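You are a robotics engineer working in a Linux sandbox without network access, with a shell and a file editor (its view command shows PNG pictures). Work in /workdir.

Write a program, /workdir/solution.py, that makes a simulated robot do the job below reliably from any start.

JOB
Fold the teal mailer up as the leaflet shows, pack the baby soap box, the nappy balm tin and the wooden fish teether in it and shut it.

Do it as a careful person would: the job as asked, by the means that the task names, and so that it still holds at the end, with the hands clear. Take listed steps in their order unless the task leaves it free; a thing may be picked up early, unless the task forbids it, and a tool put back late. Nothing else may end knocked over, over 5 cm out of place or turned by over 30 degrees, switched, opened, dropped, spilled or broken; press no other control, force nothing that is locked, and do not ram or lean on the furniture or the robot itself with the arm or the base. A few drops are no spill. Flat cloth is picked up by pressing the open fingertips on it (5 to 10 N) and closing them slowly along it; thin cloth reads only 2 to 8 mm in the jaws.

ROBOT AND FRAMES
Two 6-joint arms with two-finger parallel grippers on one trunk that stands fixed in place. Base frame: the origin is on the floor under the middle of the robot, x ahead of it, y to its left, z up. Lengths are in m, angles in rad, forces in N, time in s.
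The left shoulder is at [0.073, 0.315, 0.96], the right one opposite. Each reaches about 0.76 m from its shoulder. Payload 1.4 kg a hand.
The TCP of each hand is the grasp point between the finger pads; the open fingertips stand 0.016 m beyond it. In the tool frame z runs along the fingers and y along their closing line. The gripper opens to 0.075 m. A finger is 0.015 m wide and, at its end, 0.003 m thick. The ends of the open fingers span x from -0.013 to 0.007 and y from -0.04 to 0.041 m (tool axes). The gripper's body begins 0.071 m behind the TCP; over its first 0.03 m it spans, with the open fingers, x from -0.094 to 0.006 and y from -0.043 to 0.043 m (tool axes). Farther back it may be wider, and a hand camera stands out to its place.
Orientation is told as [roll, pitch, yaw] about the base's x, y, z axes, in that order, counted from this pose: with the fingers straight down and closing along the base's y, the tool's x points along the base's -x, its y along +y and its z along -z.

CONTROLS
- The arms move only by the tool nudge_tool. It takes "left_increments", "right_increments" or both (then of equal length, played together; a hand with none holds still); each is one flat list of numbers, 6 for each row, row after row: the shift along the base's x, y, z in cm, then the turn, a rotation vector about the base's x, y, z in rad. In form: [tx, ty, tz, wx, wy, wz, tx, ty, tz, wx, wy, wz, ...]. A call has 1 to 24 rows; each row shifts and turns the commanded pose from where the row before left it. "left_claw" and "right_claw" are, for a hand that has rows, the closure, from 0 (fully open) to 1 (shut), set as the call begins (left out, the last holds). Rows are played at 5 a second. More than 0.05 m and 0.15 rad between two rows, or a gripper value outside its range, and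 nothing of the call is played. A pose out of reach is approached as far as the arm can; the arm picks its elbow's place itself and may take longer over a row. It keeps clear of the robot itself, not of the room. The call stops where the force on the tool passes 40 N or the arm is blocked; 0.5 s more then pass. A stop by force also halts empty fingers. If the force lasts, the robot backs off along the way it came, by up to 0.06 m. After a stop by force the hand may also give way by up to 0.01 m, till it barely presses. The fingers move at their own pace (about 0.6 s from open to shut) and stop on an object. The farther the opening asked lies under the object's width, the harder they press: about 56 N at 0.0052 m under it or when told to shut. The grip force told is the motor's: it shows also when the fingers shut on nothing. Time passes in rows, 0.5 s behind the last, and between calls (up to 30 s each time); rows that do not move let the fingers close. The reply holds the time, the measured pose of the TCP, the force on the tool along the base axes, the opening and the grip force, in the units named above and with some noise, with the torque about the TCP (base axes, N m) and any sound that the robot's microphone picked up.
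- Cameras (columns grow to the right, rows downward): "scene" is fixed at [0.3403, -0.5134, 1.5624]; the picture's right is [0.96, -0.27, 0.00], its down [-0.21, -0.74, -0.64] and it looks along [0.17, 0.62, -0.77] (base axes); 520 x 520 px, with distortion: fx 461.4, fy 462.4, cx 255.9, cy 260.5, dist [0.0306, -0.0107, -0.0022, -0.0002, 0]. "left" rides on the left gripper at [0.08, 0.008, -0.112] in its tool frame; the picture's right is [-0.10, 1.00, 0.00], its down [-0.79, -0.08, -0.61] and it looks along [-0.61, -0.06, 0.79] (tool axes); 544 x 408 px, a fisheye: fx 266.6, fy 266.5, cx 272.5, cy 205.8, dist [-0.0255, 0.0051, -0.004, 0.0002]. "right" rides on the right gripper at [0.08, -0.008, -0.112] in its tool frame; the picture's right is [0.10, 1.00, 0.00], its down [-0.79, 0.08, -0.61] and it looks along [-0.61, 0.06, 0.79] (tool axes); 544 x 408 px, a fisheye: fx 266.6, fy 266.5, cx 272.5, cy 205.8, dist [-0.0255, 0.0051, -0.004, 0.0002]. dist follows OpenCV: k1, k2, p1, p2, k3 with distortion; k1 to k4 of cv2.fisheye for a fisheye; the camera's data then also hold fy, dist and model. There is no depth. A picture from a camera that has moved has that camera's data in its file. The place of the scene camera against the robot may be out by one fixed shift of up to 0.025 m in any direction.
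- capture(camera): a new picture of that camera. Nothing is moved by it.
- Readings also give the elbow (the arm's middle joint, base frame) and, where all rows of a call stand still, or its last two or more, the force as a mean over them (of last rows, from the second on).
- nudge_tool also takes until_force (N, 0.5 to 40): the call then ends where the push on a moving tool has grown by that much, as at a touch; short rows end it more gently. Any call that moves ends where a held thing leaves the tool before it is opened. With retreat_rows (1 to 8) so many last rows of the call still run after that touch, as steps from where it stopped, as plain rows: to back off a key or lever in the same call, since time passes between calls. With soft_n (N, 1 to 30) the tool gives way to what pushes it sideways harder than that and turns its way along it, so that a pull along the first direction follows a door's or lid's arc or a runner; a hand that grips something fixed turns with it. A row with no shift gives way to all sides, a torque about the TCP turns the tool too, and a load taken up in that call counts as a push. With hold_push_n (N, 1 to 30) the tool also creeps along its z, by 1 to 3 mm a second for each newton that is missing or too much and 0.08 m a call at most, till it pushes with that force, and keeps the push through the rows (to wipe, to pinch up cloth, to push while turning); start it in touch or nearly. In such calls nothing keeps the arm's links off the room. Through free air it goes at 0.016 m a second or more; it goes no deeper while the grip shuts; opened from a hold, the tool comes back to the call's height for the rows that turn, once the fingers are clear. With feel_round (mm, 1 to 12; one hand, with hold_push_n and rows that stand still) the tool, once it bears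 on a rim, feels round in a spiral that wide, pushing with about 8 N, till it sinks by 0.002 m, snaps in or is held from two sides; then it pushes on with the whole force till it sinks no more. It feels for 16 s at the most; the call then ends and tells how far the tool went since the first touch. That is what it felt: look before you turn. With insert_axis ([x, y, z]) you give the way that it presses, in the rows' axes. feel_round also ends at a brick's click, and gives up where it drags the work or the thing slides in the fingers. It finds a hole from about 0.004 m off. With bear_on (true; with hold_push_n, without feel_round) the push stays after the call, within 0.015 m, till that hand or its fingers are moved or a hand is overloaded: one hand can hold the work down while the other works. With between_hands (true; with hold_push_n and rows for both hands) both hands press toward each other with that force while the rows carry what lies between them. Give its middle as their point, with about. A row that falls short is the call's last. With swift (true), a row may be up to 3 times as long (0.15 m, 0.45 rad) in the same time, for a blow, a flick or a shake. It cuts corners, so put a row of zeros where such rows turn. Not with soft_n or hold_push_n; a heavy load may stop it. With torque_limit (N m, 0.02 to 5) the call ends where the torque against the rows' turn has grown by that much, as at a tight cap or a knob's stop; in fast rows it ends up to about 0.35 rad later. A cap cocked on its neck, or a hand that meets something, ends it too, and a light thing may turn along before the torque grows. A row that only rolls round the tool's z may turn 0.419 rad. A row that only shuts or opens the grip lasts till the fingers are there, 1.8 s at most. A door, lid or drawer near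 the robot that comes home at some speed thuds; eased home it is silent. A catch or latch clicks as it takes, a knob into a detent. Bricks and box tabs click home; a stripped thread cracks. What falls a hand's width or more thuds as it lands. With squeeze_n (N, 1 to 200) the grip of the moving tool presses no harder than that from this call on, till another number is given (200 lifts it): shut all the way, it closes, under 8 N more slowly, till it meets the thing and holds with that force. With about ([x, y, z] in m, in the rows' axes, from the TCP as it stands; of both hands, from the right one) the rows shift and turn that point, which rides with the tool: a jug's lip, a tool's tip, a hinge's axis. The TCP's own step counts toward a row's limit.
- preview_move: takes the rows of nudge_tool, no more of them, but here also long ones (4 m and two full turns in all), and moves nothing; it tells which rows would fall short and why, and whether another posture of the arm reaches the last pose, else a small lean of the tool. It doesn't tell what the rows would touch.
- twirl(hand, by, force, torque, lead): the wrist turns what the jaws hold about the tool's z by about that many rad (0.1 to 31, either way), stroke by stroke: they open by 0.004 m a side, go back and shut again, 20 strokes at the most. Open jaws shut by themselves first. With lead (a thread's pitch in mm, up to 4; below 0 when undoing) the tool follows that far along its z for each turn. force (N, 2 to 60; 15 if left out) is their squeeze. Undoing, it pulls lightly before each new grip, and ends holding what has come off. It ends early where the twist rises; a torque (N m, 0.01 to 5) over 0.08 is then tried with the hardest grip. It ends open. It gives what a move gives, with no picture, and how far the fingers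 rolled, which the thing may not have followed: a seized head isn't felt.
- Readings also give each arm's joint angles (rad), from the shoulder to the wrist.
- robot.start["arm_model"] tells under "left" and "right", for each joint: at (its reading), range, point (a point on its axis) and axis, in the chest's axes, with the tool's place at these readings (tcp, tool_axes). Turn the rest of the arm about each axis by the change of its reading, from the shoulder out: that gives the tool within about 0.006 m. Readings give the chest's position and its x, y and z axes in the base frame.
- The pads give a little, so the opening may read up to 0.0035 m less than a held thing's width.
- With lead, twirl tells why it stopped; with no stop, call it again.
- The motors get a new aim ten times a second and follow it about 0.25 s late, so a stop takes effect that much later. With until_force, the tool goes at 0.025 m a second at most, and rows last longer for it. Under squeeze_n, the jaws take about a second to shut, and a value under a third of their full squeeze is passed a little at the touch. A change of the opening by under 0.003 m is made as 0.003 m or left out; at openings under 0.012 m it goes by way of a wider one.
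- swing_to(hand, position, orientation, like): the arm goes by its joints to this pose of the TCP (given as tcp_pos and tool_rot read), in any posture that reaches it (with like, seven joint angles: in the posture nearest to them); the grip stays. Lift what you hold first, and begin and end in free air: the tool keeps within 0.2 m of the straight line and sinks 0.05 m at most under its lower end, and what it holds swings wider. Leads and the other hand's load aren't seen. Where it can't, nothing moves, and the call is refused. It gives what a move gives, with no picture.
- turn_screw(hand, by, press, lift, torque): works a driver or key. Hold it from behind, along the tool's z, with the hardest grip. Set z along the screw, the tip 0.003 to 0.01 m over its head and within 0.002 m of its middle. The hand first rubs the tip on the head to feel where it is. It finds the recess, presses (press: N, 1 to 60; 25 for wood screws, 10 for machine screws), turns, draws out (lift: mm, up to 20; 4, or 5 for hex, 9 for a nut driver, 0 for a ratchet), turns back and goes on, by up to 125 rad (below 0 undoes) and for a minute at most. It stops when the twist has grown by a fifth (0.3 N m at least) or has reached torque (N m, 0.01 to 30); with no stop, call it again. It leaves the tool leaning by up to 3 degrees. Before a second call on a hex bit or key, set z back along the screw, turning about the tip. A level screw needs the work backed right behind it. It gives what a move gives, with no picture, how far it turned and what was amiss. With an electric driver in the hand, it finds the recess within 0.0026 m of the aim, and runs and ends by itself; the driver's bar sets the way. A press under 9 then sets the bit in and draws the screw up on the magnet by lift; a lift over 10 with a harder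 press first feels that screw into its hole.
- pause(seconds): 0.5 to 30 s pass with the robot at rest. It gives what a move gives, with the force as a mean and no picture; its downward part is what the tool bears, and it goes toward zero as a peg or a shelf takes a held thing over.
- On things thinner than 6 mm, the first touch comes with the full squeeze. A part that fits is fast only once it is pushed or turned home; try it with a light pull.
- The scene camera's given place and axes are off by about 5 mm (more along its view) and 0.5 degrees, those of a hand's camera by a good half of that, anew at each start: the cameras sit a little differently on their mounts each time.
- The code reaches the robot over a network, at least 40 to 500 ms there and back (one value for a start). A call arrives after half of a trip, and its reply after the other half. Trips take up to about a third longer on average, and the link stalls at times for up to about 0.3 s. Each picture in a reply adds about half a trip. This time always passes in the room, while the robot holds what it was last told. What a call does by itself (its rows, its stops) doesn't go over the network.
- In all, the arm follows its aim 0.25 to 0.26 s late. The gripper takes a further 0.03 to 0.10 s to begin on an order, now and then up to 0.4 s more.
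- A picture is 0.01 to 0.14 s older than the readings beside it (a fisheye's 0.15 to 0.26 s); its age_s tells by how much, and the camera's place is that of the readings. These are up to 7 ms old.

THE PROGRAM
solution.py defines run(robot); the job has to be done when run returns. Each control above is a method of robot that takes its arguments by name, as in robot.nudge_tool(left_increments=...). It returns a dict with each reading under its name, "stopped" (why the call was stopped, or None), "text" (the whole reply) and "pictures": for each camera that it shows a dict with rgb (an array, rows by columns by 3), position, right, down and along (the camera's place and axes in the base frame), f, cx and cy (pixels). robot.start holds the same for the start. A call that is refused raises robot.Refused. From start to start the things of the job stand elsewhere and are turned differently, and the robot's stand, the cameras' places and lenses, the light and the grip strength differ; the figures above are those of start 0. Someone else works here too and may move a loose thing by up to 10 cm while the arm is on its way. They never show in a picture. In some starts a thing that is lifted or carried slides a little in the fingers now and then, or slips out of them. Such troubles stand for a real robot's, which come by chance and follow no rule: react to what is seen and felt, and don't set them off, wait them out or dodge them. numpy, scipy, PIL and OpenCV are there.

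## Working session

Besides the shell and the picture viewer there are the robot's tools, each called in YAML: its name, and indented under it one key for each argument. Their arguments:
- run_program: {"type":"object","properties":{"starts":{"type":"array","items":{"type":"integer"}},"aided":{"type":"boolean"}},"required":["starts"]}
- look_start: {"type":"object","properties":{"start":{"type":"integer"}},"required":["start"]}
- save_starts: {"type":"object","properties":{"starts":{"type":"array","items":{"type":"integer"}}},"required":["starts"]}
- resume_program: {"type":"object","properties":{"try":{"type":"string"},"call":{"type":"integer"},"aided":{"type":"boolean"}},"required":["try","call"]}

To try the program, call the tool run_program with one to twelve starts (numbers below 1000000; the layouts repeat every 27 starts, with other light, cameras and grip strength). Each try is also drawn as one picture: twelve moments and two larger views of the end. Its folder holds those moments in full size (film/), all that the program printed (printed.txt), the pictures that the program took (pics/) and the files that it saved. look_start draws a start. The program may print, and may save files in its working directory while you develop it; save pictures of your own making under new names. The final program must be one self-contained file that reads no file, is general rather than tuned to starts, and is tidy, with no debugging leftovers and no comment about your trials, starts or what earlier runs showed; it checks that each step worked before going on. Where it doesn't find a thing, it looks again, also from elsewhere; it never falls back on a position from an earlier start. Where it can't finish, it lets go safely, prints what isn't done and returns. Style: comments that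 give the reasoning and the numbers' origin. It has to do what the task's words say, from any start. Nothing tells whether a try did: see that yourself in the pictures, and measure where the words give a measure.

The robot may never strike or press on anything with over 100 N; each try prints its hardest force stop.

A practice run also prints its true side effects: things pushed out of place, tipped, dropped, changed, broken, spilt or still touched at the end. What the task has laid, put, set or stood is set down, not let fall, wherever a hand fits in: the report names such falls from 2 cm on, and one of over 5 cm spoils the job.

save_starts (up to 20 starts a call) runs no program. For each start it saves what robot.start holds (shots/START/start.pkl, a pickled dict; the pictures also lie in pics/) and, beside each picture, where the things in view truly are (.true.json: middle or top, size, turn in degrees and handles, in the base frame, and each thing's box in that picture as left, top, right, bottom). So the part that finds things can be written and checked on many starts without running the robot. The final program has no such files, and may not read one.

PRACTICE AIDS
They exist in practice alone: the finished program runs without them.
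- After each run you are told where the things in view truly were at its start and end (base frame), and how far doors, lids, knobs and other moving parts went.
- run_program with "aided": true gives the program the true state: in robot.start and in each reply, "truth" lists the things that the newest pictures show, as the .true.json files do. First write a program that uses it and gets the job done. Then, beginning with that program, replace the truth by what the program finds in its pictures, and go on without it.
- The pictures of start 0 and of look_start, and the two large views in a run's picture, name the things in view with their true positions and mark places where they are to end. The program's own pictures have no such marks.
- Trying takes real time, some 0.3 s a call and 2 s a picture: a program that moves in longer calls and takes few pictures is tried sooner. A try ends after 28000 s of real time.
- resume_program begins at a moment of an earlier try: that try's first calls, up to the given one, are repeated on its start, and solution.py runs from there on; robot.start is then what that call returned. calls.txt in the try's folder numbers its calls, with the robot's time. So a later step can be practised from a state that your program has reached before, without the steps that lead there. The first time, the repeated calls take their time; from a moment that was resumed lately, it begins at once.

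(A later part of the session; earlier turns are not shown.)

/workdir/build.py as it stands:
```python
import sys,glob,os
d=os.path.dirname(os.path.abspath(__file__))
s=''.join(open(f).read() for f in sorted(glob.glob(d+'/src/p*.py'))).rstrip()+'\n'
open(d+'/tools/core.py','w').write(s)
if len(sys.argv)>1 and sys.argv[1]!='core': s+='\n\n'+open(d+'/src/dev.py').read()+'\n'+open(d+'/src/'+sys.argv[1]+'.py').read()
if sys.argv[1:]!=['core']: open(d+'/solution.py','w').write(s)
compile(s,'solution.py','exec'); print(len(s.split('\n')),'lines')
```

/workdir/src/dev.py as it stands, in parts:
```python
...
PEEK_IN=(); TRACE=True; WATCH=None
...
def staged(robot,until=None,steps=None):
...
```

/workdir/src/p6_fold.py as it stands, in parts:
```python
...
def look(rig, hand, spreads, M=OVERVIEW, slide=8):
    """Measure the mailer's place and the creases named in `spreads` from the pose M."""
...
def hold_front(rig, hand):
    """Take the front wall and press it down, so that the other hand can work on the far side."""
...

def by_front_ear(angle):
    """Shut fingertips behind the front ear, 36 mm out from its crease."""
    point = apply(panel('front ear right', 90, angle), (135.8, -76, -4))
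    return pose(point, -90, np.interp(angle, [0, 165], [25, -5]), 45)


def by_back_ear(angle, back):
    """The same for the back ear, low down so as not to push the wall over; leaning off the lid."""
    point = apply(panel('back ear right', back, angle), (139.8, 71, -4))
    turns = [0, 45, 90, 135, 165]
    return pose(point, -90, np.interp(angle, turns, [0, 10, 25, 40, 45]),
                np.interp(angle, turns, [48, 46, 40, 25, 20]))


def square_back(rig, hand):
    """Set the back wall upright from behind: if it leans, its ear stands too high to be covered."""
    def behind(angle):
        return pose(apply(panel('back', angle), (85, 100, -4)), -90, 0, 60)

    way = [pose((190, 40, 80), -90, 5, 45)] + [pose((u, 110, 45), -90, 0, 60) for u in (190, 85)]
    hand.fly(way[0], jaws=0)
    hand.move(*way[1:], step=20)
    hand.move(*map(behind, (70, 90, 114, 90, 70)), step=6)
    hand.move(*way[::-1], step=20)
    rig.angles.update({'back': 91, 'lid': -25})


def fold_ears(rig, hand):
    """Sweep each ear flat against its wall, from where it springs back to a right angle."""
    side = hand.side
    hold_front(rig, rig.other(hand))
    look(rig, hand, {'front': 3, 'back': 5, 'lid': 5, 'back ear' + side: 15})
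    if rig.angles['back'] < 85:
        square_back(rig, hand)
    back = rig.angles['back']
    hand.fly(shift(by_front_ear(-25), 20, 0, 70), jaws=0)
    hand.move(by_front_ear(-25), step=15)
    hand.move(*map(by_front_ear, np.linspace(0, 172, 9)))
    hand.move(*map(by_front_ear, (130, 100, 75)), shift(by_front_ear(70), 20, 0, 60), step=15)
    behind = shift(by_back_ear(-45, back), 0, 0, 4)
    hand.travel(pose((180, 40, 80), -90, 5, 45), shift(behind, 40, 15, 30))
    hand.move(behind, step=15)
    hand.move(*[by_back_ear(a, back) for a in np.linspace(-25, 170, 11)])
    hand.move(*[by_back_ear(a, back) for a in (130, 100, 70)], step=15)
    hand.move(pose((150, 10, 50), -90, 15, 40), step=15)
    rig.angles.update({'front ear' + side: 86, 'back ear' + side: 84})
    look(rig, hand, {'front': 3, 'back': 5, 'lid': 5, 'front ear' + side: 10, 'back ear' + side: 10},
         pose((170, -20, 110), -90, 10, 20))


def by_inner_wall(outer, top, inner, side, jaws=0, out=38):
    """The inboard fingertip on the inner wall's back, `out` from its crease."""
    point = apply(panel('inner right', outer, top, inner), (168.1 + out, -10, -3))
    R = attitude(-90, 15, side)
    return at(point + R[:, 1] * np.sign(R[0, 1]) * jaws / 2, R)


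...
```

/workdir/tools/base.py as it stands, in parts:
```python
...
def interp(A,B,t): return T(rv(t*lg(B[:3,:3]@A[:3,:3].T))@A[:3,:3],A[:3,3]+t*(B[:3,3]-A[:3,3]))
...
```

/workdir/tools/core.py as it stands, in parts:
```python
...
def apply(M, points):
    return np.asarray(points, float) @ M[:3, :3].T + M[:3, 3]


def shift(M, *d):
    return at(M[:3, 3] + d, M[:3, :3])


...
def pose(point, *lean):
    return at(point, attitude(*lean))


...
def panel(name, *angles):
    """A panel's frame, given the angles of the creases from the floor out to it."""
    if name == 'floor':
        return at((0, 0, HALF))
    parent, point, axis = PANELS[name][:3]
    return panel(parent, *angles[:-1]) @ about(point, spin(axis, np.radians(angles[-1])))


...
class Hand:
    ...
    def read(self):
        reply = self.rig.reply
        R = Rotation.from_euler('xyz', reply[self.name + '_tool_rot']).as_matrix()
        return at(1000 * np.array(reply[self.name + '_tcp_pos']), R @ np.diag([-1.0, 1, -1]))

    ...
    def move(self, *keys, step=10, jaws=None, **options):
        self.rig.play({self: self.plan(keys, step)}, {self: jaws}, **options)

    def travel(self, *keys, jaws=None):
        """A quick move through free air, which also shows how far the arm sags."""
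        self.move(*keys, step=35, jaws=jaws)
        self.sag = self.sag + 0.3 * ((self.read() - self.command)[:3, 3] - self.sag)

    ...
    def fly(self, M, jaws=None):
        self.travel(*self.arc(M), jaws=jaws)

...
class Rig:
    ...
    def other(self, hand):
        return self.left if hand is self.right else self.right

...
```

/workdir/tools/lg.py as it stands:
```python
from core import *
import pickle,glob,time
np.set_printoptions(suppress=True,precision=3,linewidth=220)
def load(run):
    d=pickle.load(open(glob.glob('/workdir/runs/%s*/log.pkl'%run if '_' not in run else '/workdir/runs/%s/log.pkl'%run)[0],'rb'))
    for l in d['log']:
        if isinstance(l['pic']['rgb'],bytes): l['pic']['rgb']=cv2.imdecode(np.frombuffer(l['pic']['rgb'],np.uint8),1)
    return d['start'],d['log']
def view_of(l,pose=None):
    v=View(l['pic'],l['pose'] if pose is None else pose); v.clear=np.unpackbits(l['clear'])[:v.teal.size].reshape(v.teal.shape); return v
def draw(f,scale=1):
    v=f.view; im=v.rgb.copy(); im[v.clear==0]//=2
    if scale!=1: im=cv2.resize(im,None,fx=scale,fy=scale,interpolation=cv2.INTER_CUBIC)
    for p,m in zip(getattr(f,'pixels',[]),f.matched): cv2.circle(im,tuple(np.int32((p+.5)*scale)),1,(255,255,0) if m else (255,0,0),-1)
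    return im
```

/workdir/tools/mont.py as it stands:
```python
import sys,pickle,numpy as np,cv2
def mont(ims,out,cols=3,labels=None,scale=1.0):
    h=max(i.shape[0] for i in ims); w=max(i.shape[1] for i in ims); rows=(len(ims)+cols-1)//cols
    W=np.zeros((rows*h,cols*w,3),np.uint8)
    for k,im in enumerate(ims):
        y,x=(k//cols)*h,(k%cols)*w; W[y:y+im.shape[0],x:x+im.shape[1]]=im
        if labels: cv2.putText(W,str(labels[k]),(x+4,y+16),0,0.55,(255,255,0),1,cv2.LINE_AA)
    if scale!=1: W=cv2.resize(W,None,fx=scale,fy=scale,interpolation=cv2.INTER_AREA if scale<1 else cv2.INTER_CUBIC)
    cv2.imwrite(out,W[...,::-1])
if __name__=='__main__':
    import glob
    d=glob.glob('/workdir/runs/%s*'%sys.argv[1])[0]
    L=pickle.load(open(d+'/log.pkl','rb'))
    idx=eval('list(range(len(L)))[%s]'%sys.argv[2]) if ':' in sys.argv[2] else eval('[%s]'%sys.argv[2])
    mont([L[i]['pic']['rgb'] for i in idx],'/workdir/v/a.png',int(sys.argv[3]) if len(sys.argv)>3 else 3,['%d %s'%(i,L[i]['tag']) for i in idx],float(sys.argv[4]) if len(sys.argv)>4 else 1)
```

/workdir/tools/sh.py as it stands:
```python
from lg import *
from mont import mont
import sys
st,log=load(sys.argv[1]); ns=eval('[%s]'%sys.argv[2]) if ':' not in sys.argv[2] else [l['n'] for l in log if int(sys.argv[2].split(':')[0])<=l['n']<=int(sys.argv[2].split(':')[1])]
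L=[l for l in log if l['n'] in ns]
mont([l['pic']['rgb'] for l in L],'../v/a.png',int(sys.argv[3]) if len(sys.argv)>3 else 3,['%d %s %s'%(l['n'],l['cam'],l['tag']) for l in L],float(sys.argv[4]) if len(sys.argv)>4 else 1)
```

```bash
cd /workdir; grep -v 'fold_ears:\|square_back:\|^  File\|^    ' runs/095*/log.txt | cut -c1-200
```

```text
resume 0.0014499999999999938
==== fold_ears_left at call 307, t=454, real 0
#310 look fold_ears left 210/214 err (-1 4 0.4) moved (-1 4 0.4) front 86/88 back 75/74 lid -27/-27 bel -25/-31? | off:  
#327 look fold_ears left 283/315 err (1 2 0.2) moved (5 2 -1.1) front 87/88 back 76/74 lid -27/-24? fel 85/67 bel 79/80 | off:  
==== roll_side_left at call 329, t=498, real 69
  #331 roll_side:1368 l [252  -9  71] lag [-2 -1 -1] F [-3 -3  0] op 0.0 back=74 front=88 box(0 0 0.0)
  #333 roll_side:1369 l [243 -11   7] lag [-1  1  0] F [ 0 -1  1] op 0.0 back=74 front=88 box(0 0 0.0)
  #335 roll_side:1370 r [ 56 -53  39] lag [-5 -2  4] F [-4  2  5] op 2.5 back=77 front=89 or=3 box(9 -3 1.2) tilt 3
  #337 roll_side:1371 l [208  -9  17] lag [ 0 -1  0] F [ 1  2 -2] op 0.0 ol=3 back=77 front=89 or=3 box(10 -3 1.2) tilt 3
  #339 roll_side:1372 r [ 56 -54  35] lag [-11   0   0] F [ 8 -1 27] op 2.5 il=3 tl=4 ol=7 back=77 front=90 box(10 -3 1.1)
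  #341 roll_side:1374 l [187  -9  62] lag [-3 -1  4] F [ 2  1 -2] op 0.0 il=13 tl=43 ol=10 back=77 front=89 box(-1 -3 1.1)
  #343 roll_side:1376 l [183 -10  71] lag [0 0 2] F [ 0  0 -2] op 44.2 tl=25 back=77 front=90 box(-1 -3 1.1)
  #345 roll_side:1377 l [122 -10  97] lag [1 0 0] F [ 1 -2  0] op 44.2 tl=25 back=77 front=90 box(-1 -3 1.0)
#347 look roll_side left 211/306 err (2 2 0.0) moved (0 -1 1.0) front 88/90 back 75/77 lid -23/-24? ol 91/0 | off: il 6/-1 tl 7/25 bel 89/80 fel 89/67 
  #350 roll_side:1381 l [114 -11  93] lag [-1  1  1] F [0 2 0] op 22.2 tl=25 back=77 front=90 box(0 0 0.0)
  #352 roll_side:1382 l [ 76 -10  66] lag [ 0  0 -1] F [ 2 -3  0] op 22.2 tl=25 back=77 front=90 box(-0 0 0.0)
  #354 roll_side:1385 l [ 82 -18  50] lag [-6  8  8] F [1 0 1] op 22.2 tl=25 back=77 front=90 box(-0 0 0.0)
  #356 roll_side:1386 l [ 77 -10  70] lag [0 0 2] F [-2  3 -1] op 22.2 tl=25 back=77 front=90 box(-0 0 0.0)
  #358 roll_side:1387 l [ 94 -10  71] lag [0 0 1] F [-2  1  0] op 54.2 tl=25 back=77 front=90 box(-0 0 0.0)
  #360 roll_side:1388 l [ 94 -10  51] lag [-1  0 -2] F [ 1 -1  1] op 54.2 tl=25 back=77 front=90 box(-0 0 0.0)
  #362 roll_side:1389 l [94 -1 39] lag [ 1 -9 -4] F [1 2 3] op 44.2 tl=25 back=77 front=91 box(-1 0 0.1)
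  #364 roll_side:1391 l [81  8 31] lag [  2 -18  -9] F [0 4 6] op 44.2 tl=25 back=77 front=91 box(-1 0 0.1)
  #366 roll_side:1393 l [86 10 29] lag [  5 -20  -9] F [0 5 4] op 27.2 tl=25 back=77 front=91 box(-1 0 0.1)
  #368 roll_side:1393 l [95 -5 22] lag [ 1 -5 -2] F [-1  1  0] op 17.3 tl=25 back=77 front=91 box(-1 0 0.1)
  #370 roll_side:1393 l [99 -7 21] lag [ 1 -3 -1] F [-2  1  0] op 10.3 tl=25 back=77 front=90 box(-1 0 0.1)
  #372 roll_side:1395 l [99 -8 21] lag [ 1 -2 -1] F [-2  2 -1] op 26.2 tl=25 back=77 front=90 box(-1 0 0.0)
  #374 roll_side:1396 l [99 -6 84] lag [ 0 -1  1] F [ 0  0 -2] op 26.2 tl=25 back=77 front=90 box(-1 0 0.0)
  #376 roll_side:1397 l [97 -6 84] lag [ 2 -1  1] F [ 0 -1 -1] op 2.5 tl=25 back=77 front=90 box(-1 0 0.0)
#385 touch left [98.   1.2 52.5] F [-1.  0.  2.]
  #387 roll_side:1399 l [97  1 81] lag [0 0 2] F [ 2 -3 -1] op 2.5 tl=25 back=77 front=90 box(-1 0 0.0)
#390 look roll_side left 106/181 err (10 2 -0.0) moved (9 2 0.1) back 88/77 lid -25/-25 ol 86/0? tl 90/25? il 90/-1? | off: bel 90/80 fel 90/66 
Traceback (most recent call last):
<run_path>.Failed: the left side wall has not locked
```

```bash
cd /workdir; grep 'fold_ears:\|square_back:' runs/095*/log.txt | cut -c1-200; python3 build.py core; cd tools; python3 sh.py 095 326,331,346 3
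```

```text
  #312 square_back:1321 l [191  40  80] lag [-1  0  0] F [-1 -4  1] op 0.0 
  #313 square_back:1322 l [ 88 113  44] lag [-3 -3  1] F [ 2  7 -2] op 0.0 
  #314 square_back:1323 l [86 73 42] lag [-1  0  1] F [ 0 -5  1] op 0.0 
  #315 square_back:1324 l [191  40  78] lag [-1  0  2] F [ 2  4 -1] op 0.0 
  #316 fold_ears:1336 l [151 -73  93] lag [-1  1  1] F [ 1  3 -1] op 0.0 
  #317 fold_ears:1337 l [131 -73  23] lag [0 0 0] F [ 0 -1  2] op 0.0 
  #318 fold_ears:1338 l [ 66 -39  22] lag [-1 -6  1] F [ 1 -1  0] op 0.0 
  #319 fold_ears:1339 l [136 -20  81] lag [ 0 -1  3] F [ 0  0 -1] op 0.0 
  #320 fold_ears:1341 l [166  99  53] lag [-1  1  0] F [-1 -5  2] op 0.0 
  #321 fold_ears:1342 l [128  88  21] lag [-3 -3  2] F [ 2  6 -1] op 0.0 
  #322 fold_ears:1343 l [62 42 18] lag [-1  1  1] F [ 1 -1  2] op 0.0 
  #323 fold_ears:1344 l [119  18  18] lag [-2 -1  0] F [ 0 -1  2] op 0.0 
  #324 fold_ears:1345 l [150  10  49] lag [0 0 1] F [ 0  1 -1] op 0.0 
1451 lines
```

View /workdir/v/a.png

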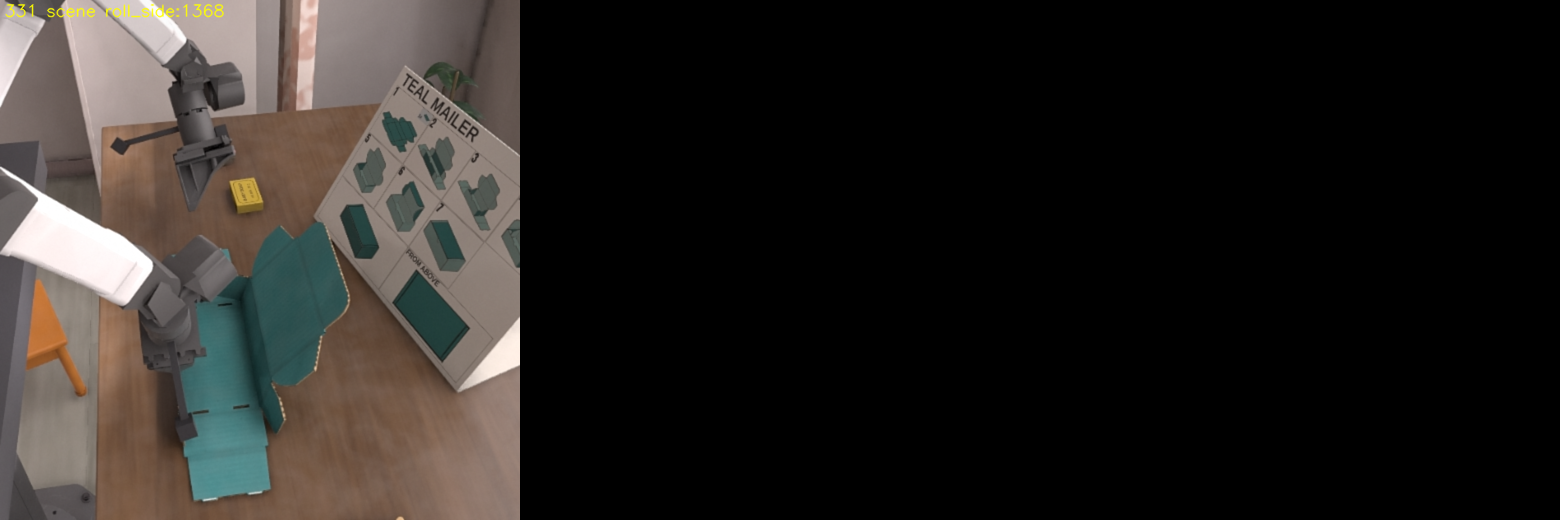

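```bash
cd /workdir; python3 - <<'E'
s=open('src/p6_fold.py').read()
s=s.replace('''    hand.move(*map(behind, (70, 90, 114, 90, 70)), step=6)
    hand.move(*way[::-1], step=20)''','''    hand.move(*map(behind, (70, 90, 114)), step=6)
    hand.move(*map(behind, (90, 70)), step=6)
    hand.move(*way[::-1], step=20)''')
s=s.replace('''    hand.move(*[by_back_ear(a, back) for a in (130, 100, 70)], step=15)
    hand.move(pose((150, 10, 50), -90, 15, 40), step=15)
''','''    hand.move(by_back_ear(135, back), shift(by_back_ear(115, back), 0, 0, 55))
''')
open('src/p6_fold.py','w').write(s)
E
cat > src/x_all.py <<'E'
ORACLE=True; PEEK_IN=('fold_ears_left','roll_side_left'); WATCH=[n+s for n in ('outer','top','inner','front ear','back ear') for s in(' left',)]+['front','back']
def run(robot): staged(robot)
E
python3 build.py x_all
```

```text
1584 lines
```

resume_program:
  try: "091_start13"
  call: 307
  aided: true

```text
start 13: the program ran to its end; ended at 560 s after 100 calls; force stops 0; side effects: gift mailer front is still touched; picture: runs/096_start13/film.png
truly, at the start (base frame, m): teal mailer middle [0.377, 0.026, 0.741], turned -56.0 degrees; baby soap box middle [0.519, 0.36, 0.749], turned 94.0 degrees; teal mailer inside top [0.38, 0.029, 0.743], turned -56.0 degrees; nappy balm tin middle [0.491, 0.491, 0.749], turned -19.0 degrees; wooden fish teether middle [0.653, -0.179, 0.749], turned -90.0 degrees; teal mailer left inner wall middle [0.267, 0.19, 0.741], turned to 0.0 degrees (shut 90.0, open 0.0); teal mailer left wall top middle [0.285, 0.163, 0.741], turned to 0.0 degrees (shut 90.0, open 0.0); teal mailer left back ear middle [0.376, 0.175, 0.741], turned to 0.0 degrees (shut 90.0, open 0.0); teal mailer left outer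 wall middle [0.303, 0.136, 0.741], turned to -0.0 degrees (shut 90.0, open 0.0); teal mailer left lid wing middle [0.451, 0.212, 0.741], turned to 0.0 degrees (shut 90.0, open 0.0); teal mailer left front ear middle [0.24, 0.084, 0.741], turned to -0.0 degrees (shut 90.0, open 0.0); teal mailer back wall middle [0.446, 0.073, 0.741], turned to -0.0 degrees (shut 90.0, open 0.0); teal mailer lid middle [0.513, 0.118, 0.741], turned to -0.0 degrees (shut 90.0, open 0.0); teal mailer front wall middle [0.308, -0.02, 0.741], turned to -0.0 degrees (shut 90.0, open 0.0); teal mailer tuck flap middle [0.578, 0.161, 0.741], turned to -0.0 degrees (shut 90.0, open 0.0); teal mailer right front ear middle [0.378, -0.122, 0.741], turned to -0.0 degrees (shut 90.0, open 0.0)
truly, at the end (base frame, m): teal mailer middle [0.419, -0.006, 0.741], turned -90.0 degrees; baby soap box middle [0.519, 0.36, 0.749], turned 94.0 degrees; teal mailer inside top [0.423, -0.006, 0.743], turned -90.0 degrees; nappy balm tin middle [0.491, 0.491, 0.749], turned -19.0 degrees; wooden fish teether middle [0.575, -0.304, 0.749], turned -178.0 degrees; teal mailer front wall middle [0.364, -0.007, 0.77], turned to 89.9 degrees (shut 90.0, open 0.0); teal mailer right front ear middle [0.365, -0.13, 0.769], turned to 0.0 degrees (shut 90.0, open 0.0); teal mailer right outer wall middle [0.419, -0.139, 0.742], turned to 0.9 degrees (shut 90.0, open 0.0); teal mailer back wall middle [0.479, -0.006, 0.77], turned to 77.1 degrees (shut 90.0, open 0.0); teal mailer right wall top middle [0.419, -0.171, 0.742], turned to 0.0 degrees (shut 90.0, open 0.0); teal mailer right back ear middle [0.486, -0.128, 0.767], turned to -17.9 degrees (shut 90.0, open 0.0); teal mailer left front ear middle [0.388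, 0.095, 0.769], turned to 86.5 degrees (shut 90.0, open 0.0); teal mailer right inner wall middle [0.42, -0.203, 0.743], turned to -0.0 degrees (shut 90.0, open 0.0); teal mailer lid middle [0.517, -0.006, 0.84], turned to -24.7 degrees (shut 90.0, open 0.0); teal mailer right lid wing middle [0.515, -0.119, 0.842], turned to 10.4 degrees (shut 90.0, open 0.0); teal mailer left lid wing middle [0.517, 0.107, 0.84], turned to 1.2 degrees (shut 90.0, open 0.0)
truly, parts that move: teal mailer left inner wall turns from 90 (shut) to 0 (open) degrees: 0 at the start, 0 to 13.3 on the way, 1 at the end; teal mailer left wall top turns from 90 (shut) to 0 (open) degrees: 0 at the start, 0 to 39.9 on the way, 25.9 at the end; teal mailer left back ear turns from 90 (shut) to 0 (open) degrees: 0 at the start, -21 to 157.6 on the way, 81.9 at the end; teal mailer left outer wall turns from 90 (shut) to 0 (open) degrees: -0 at the start, -0 to 11.5 on the way, 0.8 at the end; teal mailer left lid wing turns from 90 (shut) to 0 (open) degrees: 0 at the start, -2.9 to 1.3 on the way, 1.2 at the end; teal mailer left front ear turns from 90 (shut) to 0 (open) degrees: -0 at the start, -0 to 166.8 on the way, 86.5 at the end; teal mailer back wall turns from 90 (shut) to 0 (open) degrees: -0 at the start, -0 to 107.8 on the way, 77.1 at the end; teal mailer lid turns from 90 (shut) to 0 (open) degrees: -0 at the start, -27 to -0 on the way, -24.7 at the end
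FAILED in roll_side_left 404 Failed('the left side wall has not locked')
```

```bash
cd /workdir; grep -v '^  File\|^    ' runs/096*/log.txt | cut -c1-190
```

```text
resume 0.0014499999999999938
==== fold_ears_left at call 307, t=454, real 0
#310 look fold_ears left 210/214 err (-1 4 0.4) moved (-1 4 0.4) front 86/88 back 75/74 lid -27/-27 bel -25/-31? | off:  
  #313 square_back:1321 l [191  41  80] lag [-1 -1  0] F [0 2 0] op 0.0 bel=-21 back=74 front=88 box(0 -0 0.0)
  #315 square_back:1322 l [ 87 111  44] lag [-2 -1  1] F [ 2  5 -1] op 0.0 bel=-21 back=76 front=88 box(1 -0 -0.2)
  #317 square_back:1323 l [88 48 43] lag [-3 -9  2] F [ 2  6 -2] op 0.0 bel=-6 back=108 front=88 box(1 -1 -0.2)
  #319 square_back:1324 l [87 73 42] lag [-2  0  1] F [ 1 -5  1] op 0.0 bel=-19 back=88 front=88 box(1 -0 -0.3)
  #321 square_back:1325 l [191  40  78] lag [-1  0  2] F [1 4 0] op 0.0 bel=-20 back=73 front=88 box(3 1 -1.1)
  #323 fold_ears:1337 l [151 -73  93] lag [0 0 1] F [0 1 0] op 0.0 bel=-20? back=74 front=88 box(3 1 -1.1)
  #325 fold_ears:1338 l [131 -73  24] lag [ 0  0 -1] F [2 0 2] op 0.0 bel=-20 back=74 front=88 box(3 1 -1.1)
  #327 fold_ears:1339 l [ 67 -40  22] lag [-2 -5  2] F [ 1 -2  1] op 0.0 bel=-21 fel=167 back=74 front=88 box(3 1 -1.1)
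  #329 fold_ears:1340 l [135 -20  82] lag [ 1 -1  1] F [0 3 0] op 0.0 bel=-21 fel=87 back=74 front=88 box(3 1 -1.1)
  #331 fold_ears:1342 l [168  99  53] lag [-2  0  0] F [ 0 -5  1] op 0.0 bel=-21 fel=87? back=74 front=88 box(3 1 -1.1)
  #333 fold_ears:1343 l [128  87  21] lag [-3 -2  2] F [1 3 0] op 0.0 bel=-18 fel=87 back=78 front=88 box(4 -0 -1.1)
  #335 fold_ears:1344 l [62 40 15] lag [0 3 3] F [ 1 -3  2] op 0.0 bel=158 fel=87 back=73 front=88 box(4 -0 -1.1)
  #337 fold_ears:1345 l [86 17 72] lag [ 1 -1  1] F [ 0  0 -2] op 0.0 bel=82 fel=70 back=73 front=88 box(4 -0 -1.1)
#340 look fold_ears left 270/293 err (-0 4 0.4) moved (4 4 -0.7) front 87/88 back 76/73 lid -28/-25? fel 85/70 bel 81/82 | off:  
==== roll_side_left at call 342, t=502, real 71
  #344 roll_side:1368 l [251  -9  70] lag [-1 -1  0] F [-2 -3  2] op 0.0 bel=82? fel=70 back=73 front=88 box(0 0 0.0)
  #346 roll_side:1369 l [242 -10   7] lag [0 0 0] F [0 0 2] op 0.0 bel=82 fel=70 back=73 front=88 box(0 0 0.0)
  #348 roll_side:1370 r [ 56 -52  39] lag [-6 -2  4] F [-4  2  5] op 2.5 bel=82? fel=70 back=77 front=89 box(10 -2 1.0) tilt 3
  #350 roll_side:1371 l [208  -9  17] lag [ 0 -1  0] F [ 2  3 -3] op 0.0 bel=82 ol=3 fel=70 back=77 front=89 box(10 -1 1.0) tilt 3
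  #352 roll_side:1372 r [ 57 -54  35] lag [-12   0   0] F [ 8  0 26] op 2.5 il=3 tl=4 bel=82 ol=7 fel=70 back=77 front=90 box(11 -2 0.6)
  #354 roll_side:1374 l [187  -9  61] lag [-3 -1  4] F [ 1  2 -3] op 0.0 il=13 tl=40 bel=82 ol=12 fel=70 back=77 front=89 box(-0 -2 0.6)
  #356 roll_side:1376 l [183 -10  72] lag [0 0 1] F [ 0 -1 -2] op 44.2 tl=26 bel=82 fel=70 back=77 front=90 box(-1 -2 0.6)
  #358 roll_side:1377 l [122  -9  97] lag [ 1 -1  0] F [ 2 -3  0] op 44.2 tl=26 bel=82 fel=70 back=77 front=90 box(-1 -2 0.6)
#360 look roll_side left 211/308 err (2 2 -0.0) moved (1 -0 0.5) front 88/90 back 75/77 lid -23/-25? ol 91/1 | off: tl 7/25 bel 89/82 fel 89/70 
  #363 roll_side:1381 l [114 -12  94] lag [0 2 1] F [ 0  3 -1] op 22.2 tl=26 bel=82 fel=70 back=77 front=90 box(0 0 0.0)
  #365 roll_side:1382 l [76 -9 67] lag [ 1 -1 -1] F [ 2 -3  0] op 22.2 tl=26 bel=82 fel=70 back=77 front=90 box(0 0 0.0)
  #367 roll_side:1385 l [ 82 -19  49] lag [-5  9  8] F [ 2 -1  0] op 22.2 tl=26 bel=82 fel=70 back=77 front=90 box(0 0 0.0)
  #369 roll_side:1386 l [ 78 -10  70] lag [0 0 2] F [0 1 0] op 22.2 tl=26 bel=82 fel=70 back=77 front=90 box(-0 0 0.0)
  #371 roll_side:1387 l [ 94 -10  70] lag [0 0 1] F [-2  2  0] op 54.2 tl=26 bel=82 fel=70 back=77 front=90 box(-0 0 -0.2)
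  #373 roll_side:1388 l [ 94 -10  51] lag [-1  0 -2] F [0 0 1] op 54.2 tl=26 bel=82 fel=70 back=77 front=90 box(-0 0 -0.2)
  #375 roll_side:1389 l [ 94 -10  36] lag [ 0  0 -1] F [1 1 1] op 44.2 tl=26 bel=82 fel=74 back=77 front=90 box(-0 0 -0.2)
  #377 roll_side:1391 l [ 83 -11  22] lag [0 1 0] F [-2  3 -2] op 44.2 tl=26 bel=82 fel=84 back=77 front=90 box(-0 0 -0.2)
  #379 roll_side:1393 l [ 91 -11  19] lag [0 1 1] F [-2  2  0] op 27.2 tl=26 bel=82 fel=87 back=77 front=90 box(-0 0 -0.2)
  #381 roll_side:1393 l [ 96 -11  19] lag [0 1 1] F [-2  3 -1] op 17.3 tl=26 bel=82 fel=87 back=77 front=90 box(-1 0 -0.3)
  #383 roll_side:1393 l [101 -10  19] lag [-1  0  1] F [-2  1 -1] op 10.3 tl=26 bel=82 fel=87 back=77 front=90 box(-1 0 -0.3)
  #385 roll_side:1395 l [100 -10  20] lag [0 0 0] F [ 0  0 -1] op 26.2 tl=26 bel=82 fel=87 back=77 front=90 box(-1 0 -0.3)
  #387 roll_side:1396 l [100  -9  82] lag [ 1 -1  2] F [-1 -1 -2] op 26.2 tl=26 bel=82 fel=87 back=77 front=90 box(-1 0 -0.3)
  #389 roll_side:1397 l [100  -9  83] lag [ 1 -2  0] F [-2  2 -1] op 2.2 tl=26 bel=82 fel=87 back=77 front=90 box(-1 0 -0.2)
#398 touch left [99.1  1.1 52.4] F [ 2. -2.  2.]
  #400 roll_side:1399 l [98  2 80] lag [1 0 2] F [ 0  1 -1] op 2.2 tl=26 bel=82 fel=86 back=77 front=90 box(-1 0 -0.2)
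#403 look roll_side left 113/176 err (11 3 0.8) moved (10 3 0.5) back 79/77 lid -32/-25 ol 86/1? tl 90/26? il 90/1? | off: bel 90/81 
Traceback (most recent call last):
<run_path>.Failed: the left side wall has not locked
```

```bash
cd /workdir; python3 - <<'E'
s=open('src/p6_fold.py').read()
old=s[s.index("def by_front_ear"):s.index("def by_inner_wall")]
new='''def by_front_ear(angle, out=36, up=22):
    """Shut fingertips behind the front ear, `out` from its crease and `up` from the floor."""
    point = apply(panel('front ear right', 90, angle), (99.8 + out, -54 - up, -4))
    return pose(point, -90, np.interp(angle, [0, 165], [25, -5]), 45)


def by_back_ear(angle, back, up=24):
    """The same for the back ear; the hand leans more and more to stay clear of the lid."""
    point = apply(panel('back ear right', back, angle), (133.8, 54 + up, -4))
    turns = [0, 45, 90, 135, 165]
    return pose(point, -90, np.interp(angle, turns, [0, 10, 25, 40, 45]),
                np.interp(angle, turns, [48, 46, 40, 25, 20]))


def fold_ears(rig, hand):
    """Sweep each ear flat against its wall, from where it springs back to a right angle."""
    side = hand.side
    hold_front(rig, rig.other(hand))
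    look(rig, hand, {'front': 3, 'back': 5, 'lid': 5, 'back ear' + side: 15})
    back = max(80, rig.angles['back'])
    hand.fly(shift(by_front_ear(-25), 20, 0, 70), jaws=0)
    hand.move(by_front_ear(-25), step=15)
    hand.move(*map(by_front_ear, np.linspace(0, 172, 9)))
    hand.move(*map(by_front_ear, (130, 100, 75)), shift(by_front_ear(70), 20, 0, 60), step=15)
    behind = by_back_ear(-45, back, 26)
    hand.travel(pose((180, 40, 80), -90, 5, 45), shift(behind, 40, 15, 30))
    hand.move(behind, step=15)
    hand.move(*[by_back_ear(a, back + 4) for a in np.linspace(-25, 172, 11)])
    hand.move(*[by_back_ear(a, back) for a in (130, 100, 70)], step=15)
    if back < 86:  # the wall has been pushed over a little: set it up again from behind
        hand.move(*[pose(p, -90, 0, 60) for p in ((135, 45, 40), (135, 85, 40), (85, 83, 45))], step=15)
        hand.move(pose((85, 62, 46), -90, 0, 60), (pose((85, 58, 46), -90, 0, 60), (0, -3, 0)), step=6)
        hand.move(pose((85, 74, 45), -90, 0, 60), step=3)
        hand.move(pose((140, 78, 55), -90, 0, 60), step=15)
    # An ear that the hand has brushed outwards would stop the side wall from rising.
    hand.move(pose((160, 10, 55), -90, 10, 45), by_front_ear(30, 28, 32), step=15)
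    hand.move(by_front_ear(80, 28, 32), by_front_ear(115, 28, 32))
    hand.move(by_front_ear(70, 28, 32), pose((160, -30, 70), -90, 10, 40))
    rig.angles.update({'front ear' + side: 86, 'back ear' + side: 84})
    look(rig, hand, {'front': 3, 'back': 5, 'lid': 5, 'front ear' + side: 10, 'back ear' + side: 10},
         pose((170, -20, 110), -90, 10, 20))


'''
s=s.replace(old,new)
open('src/p6_fold.py','w').write(s)
E
cat > src/x_all.py <<'E'
ORACLE=True; PEEK_IN=('roll_side_left','roll_side_right'); WATCH=[n+s for n in ('outer','top','inner') for s in(' left',' right')]+['back']
def run(robot): staged(robot)
E
python3 build.py x_all
```

```text
1577 lines
```

resume_program:
  try: "091_start13"
  call: 307
  aided: true

```text
start 13: the program ran to its end; ended at 555 s after 87 calls; force stops 0; side effects: gift mailer front is still touched; picture: runs/097_start13/film.png
truly, at the start (base frame, m): teal mailer middle [0.377, 0.026, 0.741], turned -56.0 degrees; baby soap box middle [0.519, 0.36, 0.749], turned 94.0 degrees; teal mailer inside top [0.38, 0.029, 0.743], turned -56.0 degrees; nappy balm tin middle [0.491, 0.491, 0.749], turned -19.0 degrees; wooden fish teether middle [0.653, -0.179, 0.749], turned -90.0 degrees; teal mailer left inner wall middle [0.267, 0.19, 0.741], turned to 0.0 degrees (shut 90.0, open 0.0); teal mailer left wall top middle [0.285, 0.163, 0.741], turned to 0.0 degrees (shut 90.0, open 0.0); teal mailer left back ear middle [0.376, 0.175, 0.741], turned to 0.0 degrees (shut 90.0, open 0.0); teal mailer left outer wall middle [0.303, 0.136, 0.741], turned to -0.0 degrees (shut 90.0, open 0.0); teal mailer left lid wing middle [0.451, 0.212, 0.741], turned to 0.0 degrees (shut 90.0, open 0.0); teal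 mailer left front ear middle [0.24, 0.084, 0.741], turned to -0.0 degrees (shut 90.0, open 0.0); teal mailer back wall middle [0.446, 0.073, 0.741], turned to -0.0 degrees (shut 90.0, open 0.0); teal mailer lid middle [0.513, 0.118, 0.741], turned to -0.0 degrees (shut 90.0, open 0.0); teal mailer front wall middle [0.308, -0.02, 0.741], turned to -0.0 degrees (shut 90.0, open 0.0); teal mailer tuck flap middle [0.578, 0.161, 0.741], turned to -0.0 degrees (shut 90.0, open 0.0); teal mailer right front ear middle [0.378, -0.122, 0.741], turned to -0.0 degrees (shut 90.0, open 0.0)
truly, at the end (base frame, m): teal mailer middle [0.419, -0.004, 0.741], turned -90.0 degrees; baby soap box middle [0.519, 0.36, 0.749], turned 94.0 degrees; teal mailer inside top [0.423, -0.004, 0.743], turned -90.0 degrees; nappy balm tin middle [0.491, 0.491, 0.749], turned -19.0 degrees; wooden fish teether middle [0.575, -0.304, 0.749], turned -178.0 degrees; teal mailer front wall middle [0.365, -0.004, 0.77], turned to 89.5 degrees (shut 90.0, open 0.0); teal mailer right front ear middle [0.366, -0.128, 0.769], turned to 0.0 degrees (shut 90.0, open 0.0); teal mailer right outer wall middle [0.42, -0.136, 0.742], turned to 0.9 degrees (shut 90.0, open 0.0); teal mailer back wall middle [0.476, -0.003, 0.771], turned to 85.4 degrees (shut 90.0, open 0.0); teal mailer right wall top middle [0.42, -0.169, 0.742], turned to 0.0 degrees (shut 90.0, open 0.0); teal mailer right back ear middle [0.484, -0.126, 0.768], turned to -18.0 degrees (shut 90.0, open 0.0); teal mailer left inner wall middle [0.418, 0.107, 0.803], turned to 59.7 degrees (shut 90.0, open 0.0); teal mailer left wall top middle [0.418, 0.135, 0.79], turned to 50.1 degrees (shut 90.0, open 0.0); teal mailer left front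 ear middle [0.388, 0.097, 0.769], turned to 86.1 degrees (shut 90.0, open 0.0); teal mailer lid middle [0.504, -0.003, 0.845], turned to -25.9 degrees (shut 90.0, open 0.0); teal mailer right lid wing middle [0.502, -0.116, 0.847], turned to 10.5 degrees (shut 90.0, open 0.0)
truly, parts that move: teal mailer left inner wall turns from 90 (shut) to 0 (open) degrees: 0 at the start, 0 to 111.1 on the way, 59.7 at the end; teal mailer left wall top turns from 90 (shut) to 0 (open) degrees: 0 at the start, 0 to 94.7 on the way, 50.1 at the end; teal mailer left back ear turns from 90 (shut) to 0 (open) degrees: 0 at the start, -21 to 161.2 on the way, 82.9 at the end; teal mailer left outer wall turns from 90 (shut) to 0 (open) degrees: -0 at the start, -0 to 90.4 on the way, 51.7 at the end; teal mailer left lid wing turns from 90 (shut) to 0 (open) degrees: 0 at the start, 0 to 1.7 on the way, 1.2 at the end; teal mailer left front ear turns from 90 (shut) to 0 (open) degrees: -0 at the start, -0 to 163.8 on the way, 86.1 at the end; teal mailer back wall turns from 90 (shut) to 0 (open) degrees: -0 at the start, -0 to 92.6 on the way, 85.4 at the end; teal mailer lid turns from 90 (shut) to 0 (open) degrees: -0 at the start, -26.9 to -0 on the way, -25.9 at the end
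FAILED in roll_side_left 391 Failed('the left side wall has not locked')
```

```bash
cd /workdir; grep -v 'fold_ears:\|^  File\|^    ' runs/097*/log.txt | cut -c1-170
```

```text
resume 0.0014499999999999938
==== fold_ears_left at call 307, t=454, real 0
#310 look fold_ears left 210/214 err (-1 4 0.4) moved (-1 4 0.4) front 86/88 back 75/74 lid -27/-27 bel -25/-31? | off:  
#329 look fold_ears left 292/317 err (1 2 0.0) moved (4 1 -0.3) front 87/88 back 81/81 lid -25/-26? fel 81/84 bel 81/82 | off:  
==== roll_side_left at call 331, t=499, real 59
  #333 roll_side:1361 l [250 -10  70] lag [0 0 0] F [-1 -3  0] op 0.0 back=81 box(0 0 0.0)
  #335 roll_side:1362 l [243  -9   8] lag [-1 -1 -1] F [ 0 -1  2] op 0.0 back=81 box(0 0 0.0)
  #337 roll_side:1363 r [ 54 -52  38] lag [-3 -1  5] F [-4  1  4] op 2.5 back=81 or=3 box(8 -0 0.2) tilt 3
  #339 roll_side:1364 l [210  -9  17] lag [-2 -1  0] F [ 1  3 -2] op 0.0 ol=3 back=81 or=3 box(9 -0 0.2) tilt 3
  #341 roll_side:1365 r [ 55 -53  36] lag [-10  -1  -1] F [ 8  0 26] op 2.5 il=3 tl=3 ol=7 back=81 box(10 -1 0.1)
  #343 roll_side:1367 l [187  -9  63] lag [-3 -1  2] F [ 2  2 -1] op 0.0 il=14 tl=15 ol=25 back=81 box(0 -1 0.1)
  #345 roll_side:1369 l [186  -9  72] lag [-2 -1  1] F [ 1 -2 -1] op 44.2 il=8 tl=11 ol=47 back=81 box(0 -1 0.1)
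  #347 roll_side:1370 l [126 -10  98] lag [-2  0 -1] F [1 1 0] op 44.2 il=6 tl=8 ol=85 back=80 box(0 -1 0.1)
#349 look roll_side left 285/304 err (2 1 -0.3) moved (2 0 -0.2) front 88/90 back 79/80 lid -25/-26? ol 85/85 | off:  
  #352 roll_side:1374 l [115 -10  96] lag [-2  0 -1] F [ 2 -2  1] op 22.2 il=4 tl=6 ol=87 back=80 box(-0 0 -0.1)
  #354 roll_side:1375 l [ 81 -10  68] lag [-4  0 -2] F [ 4 -3  3] op 22.2 il=24 tl=62 ol=90 back=81 box(-0 0 -0.1)
  #356 roll_side:1378 l [77 -8 66] lag [-1 -2 -9] F [ 0 -2 24] op 22.2 il=21 tl=75 ol=90 back=82 box(-0 0 -0.1)
  #358 roll_side:1379 l [80 -9 70] lag [-2 -1  2] F [1 0 0] op 22.2 il=15 tl=67 ol=90 back=82 box(-0 0 -0.1)
  #360 roll_side:1380 l [93 -8 73] lag [ 1 -2 -1] F [-3  3  0] op 54.2 il=17 tl=73 ol=81 back=82 box(-0 0 -0.1)
  #362 roll_side:1381 l [90 -8 54] lag [ 3 -2 -5] F [-1  1  5] op 54.2 il=35 tl=76 ol=84 back=83 box(-1 0 -0.1)
  #364 roll_side:1382 l [91 -9 39] lag [ 3 -1 -4] F [0 0 2] op 44.2 il=47 tl=84 ol=87 back=84 box(-1 0 -0.3)
  #366 roll_side:1384 l [83 -9 24] lag [ 0 -1 -2] F [-2  1  1] op 44.5 il=48 tl=91 ol=89 back=84 box(-1 0 -0.3)
  #368 roll_side:1386 l [92 -8 21] lag [-1 -2 -1] F [-2  1  1] op 26.5 il=63 tl=95 ol=90 back=85 box(-1 0 -0.3)
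   ! 369 stopped in row 2 (left hand): the held thing left the tool; the commanded pose is now the measured one
  #371 roll_side:1386 l [96 -9 20] lag [ 0 -1  0] F [0 2 2] op 17.3 il=95 tl=76 ol=89 back=86 box(-1 0 -0.3)
  #373 roll_side:1386 l [ 98 -10  20] lag [2 0 0] F [-1  1  4] op 11.0 il=111 tl=69 ol=90 back=86 box(-1 0 -0.3)
  #375 roll_side:1388 l [ 98 -11  19] lag [2 1 1] F [0 0 0] op 26.0 il=96 tl=70 ol=89 back=86 box(-1 0 -0.3)
  #377 roll_side:1389 l [ 98 -14  80] lag [0 4 3] F [ 1 -1 -2] op 26.0 il=60 tl=52 ol=52 back=85 box(-1 0 -0.3)
  #379 roll_side:1390 l [ 98 -12  81] lag [1 2 2] F [ 1 -1 -1] op 2.0 il=60 tl=52 ol=52 back=85 box(-1 0 -0.3)
#385 touch left [93.3 -2.  64.8] F [-2.  2. 12.]
  #387 roll_side:1392 l [93 -4 92] lag [0 2 3] F [-2  4 -1] op 2.0 il=60 tl=50 ol=52 back=85 box(-1 0 -0.4)
#390 look roll_side left 114/176 err (3 2 0.3) moved (2 2 -0.3) back 85/85 lid -28/-26 ol 90/52? tl 90/50 il 90/60 | off: bel 90/82 
Traceback (most recent call last):
<run_path>.Failed: the left side wall has not locked
```

```bash
cd /workdir; ls; ls src tools; wc -l src/*.py; cat build.py
```

```text
build.py
pics
runs
shots
solution.py
src
start0
tools
v
src:
dev.py
p0_head.py
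p1_mailer.py
p2_arm.py
p3_view.py
p3b_things.py
p3c_calibration.py
p4_hand.py
p5_table.py
p6_fold.py
p9_run.py
x_all.py
x_cal.py
x_t.py

tools:
__pycache__
base.py
box.py
c1.py
c10.py
c11.py
c2.py
c3.py
c4.py
c5.py
c6.py
c7.py
c8.py
c9.py
cam.py
core.py
dev.py
flat.py
geo.py
l1.py
l2.py
l3.py
l4.py
l5.py
l6.py
lg.py
mo.py
mock.py
mont.py
o1.py
sh.py
steps.py
t1.py
t2.py
  128 src/dev.py
  115 src/p0_head.py
  109 src/p1_mailer.py
  101 src/p2_arm.py
  188 src/p3_view.py
   76 src/p3b_things.py
   56 src/p3c_calibration.py
  244 src/p4_hand.py
  266 src/p5_table.py
  244 src/p6_fold.py
   44 src/p9_run.py
    2 src/x_all.py
   23 src/x_cal.py
   13 src/x_t.py
 1609 total
import sys,glob,os
d=os.path.dirname(os.path.abspath(__file__))
s=''.join(open(f).read() for f in sorted(glob.glob(d+'/src/p*.py'))).rstrip()+'\n'
open(d+'/tools/core.py','w').write(s)
if len(sys.argv)>1 and sys.argv[1]!='core': s+='\n\n'+open(d+'/src/dev.py').read()+'\n'+open(d+'/src/'+sys.argv[1]+'.py').read()
if sys.argv[1:]!=['core']: open(d+'/solution.py','w').write(s)
compile(s,'solution.py','exec'); print(len(s.split('\n')),'lines')
```

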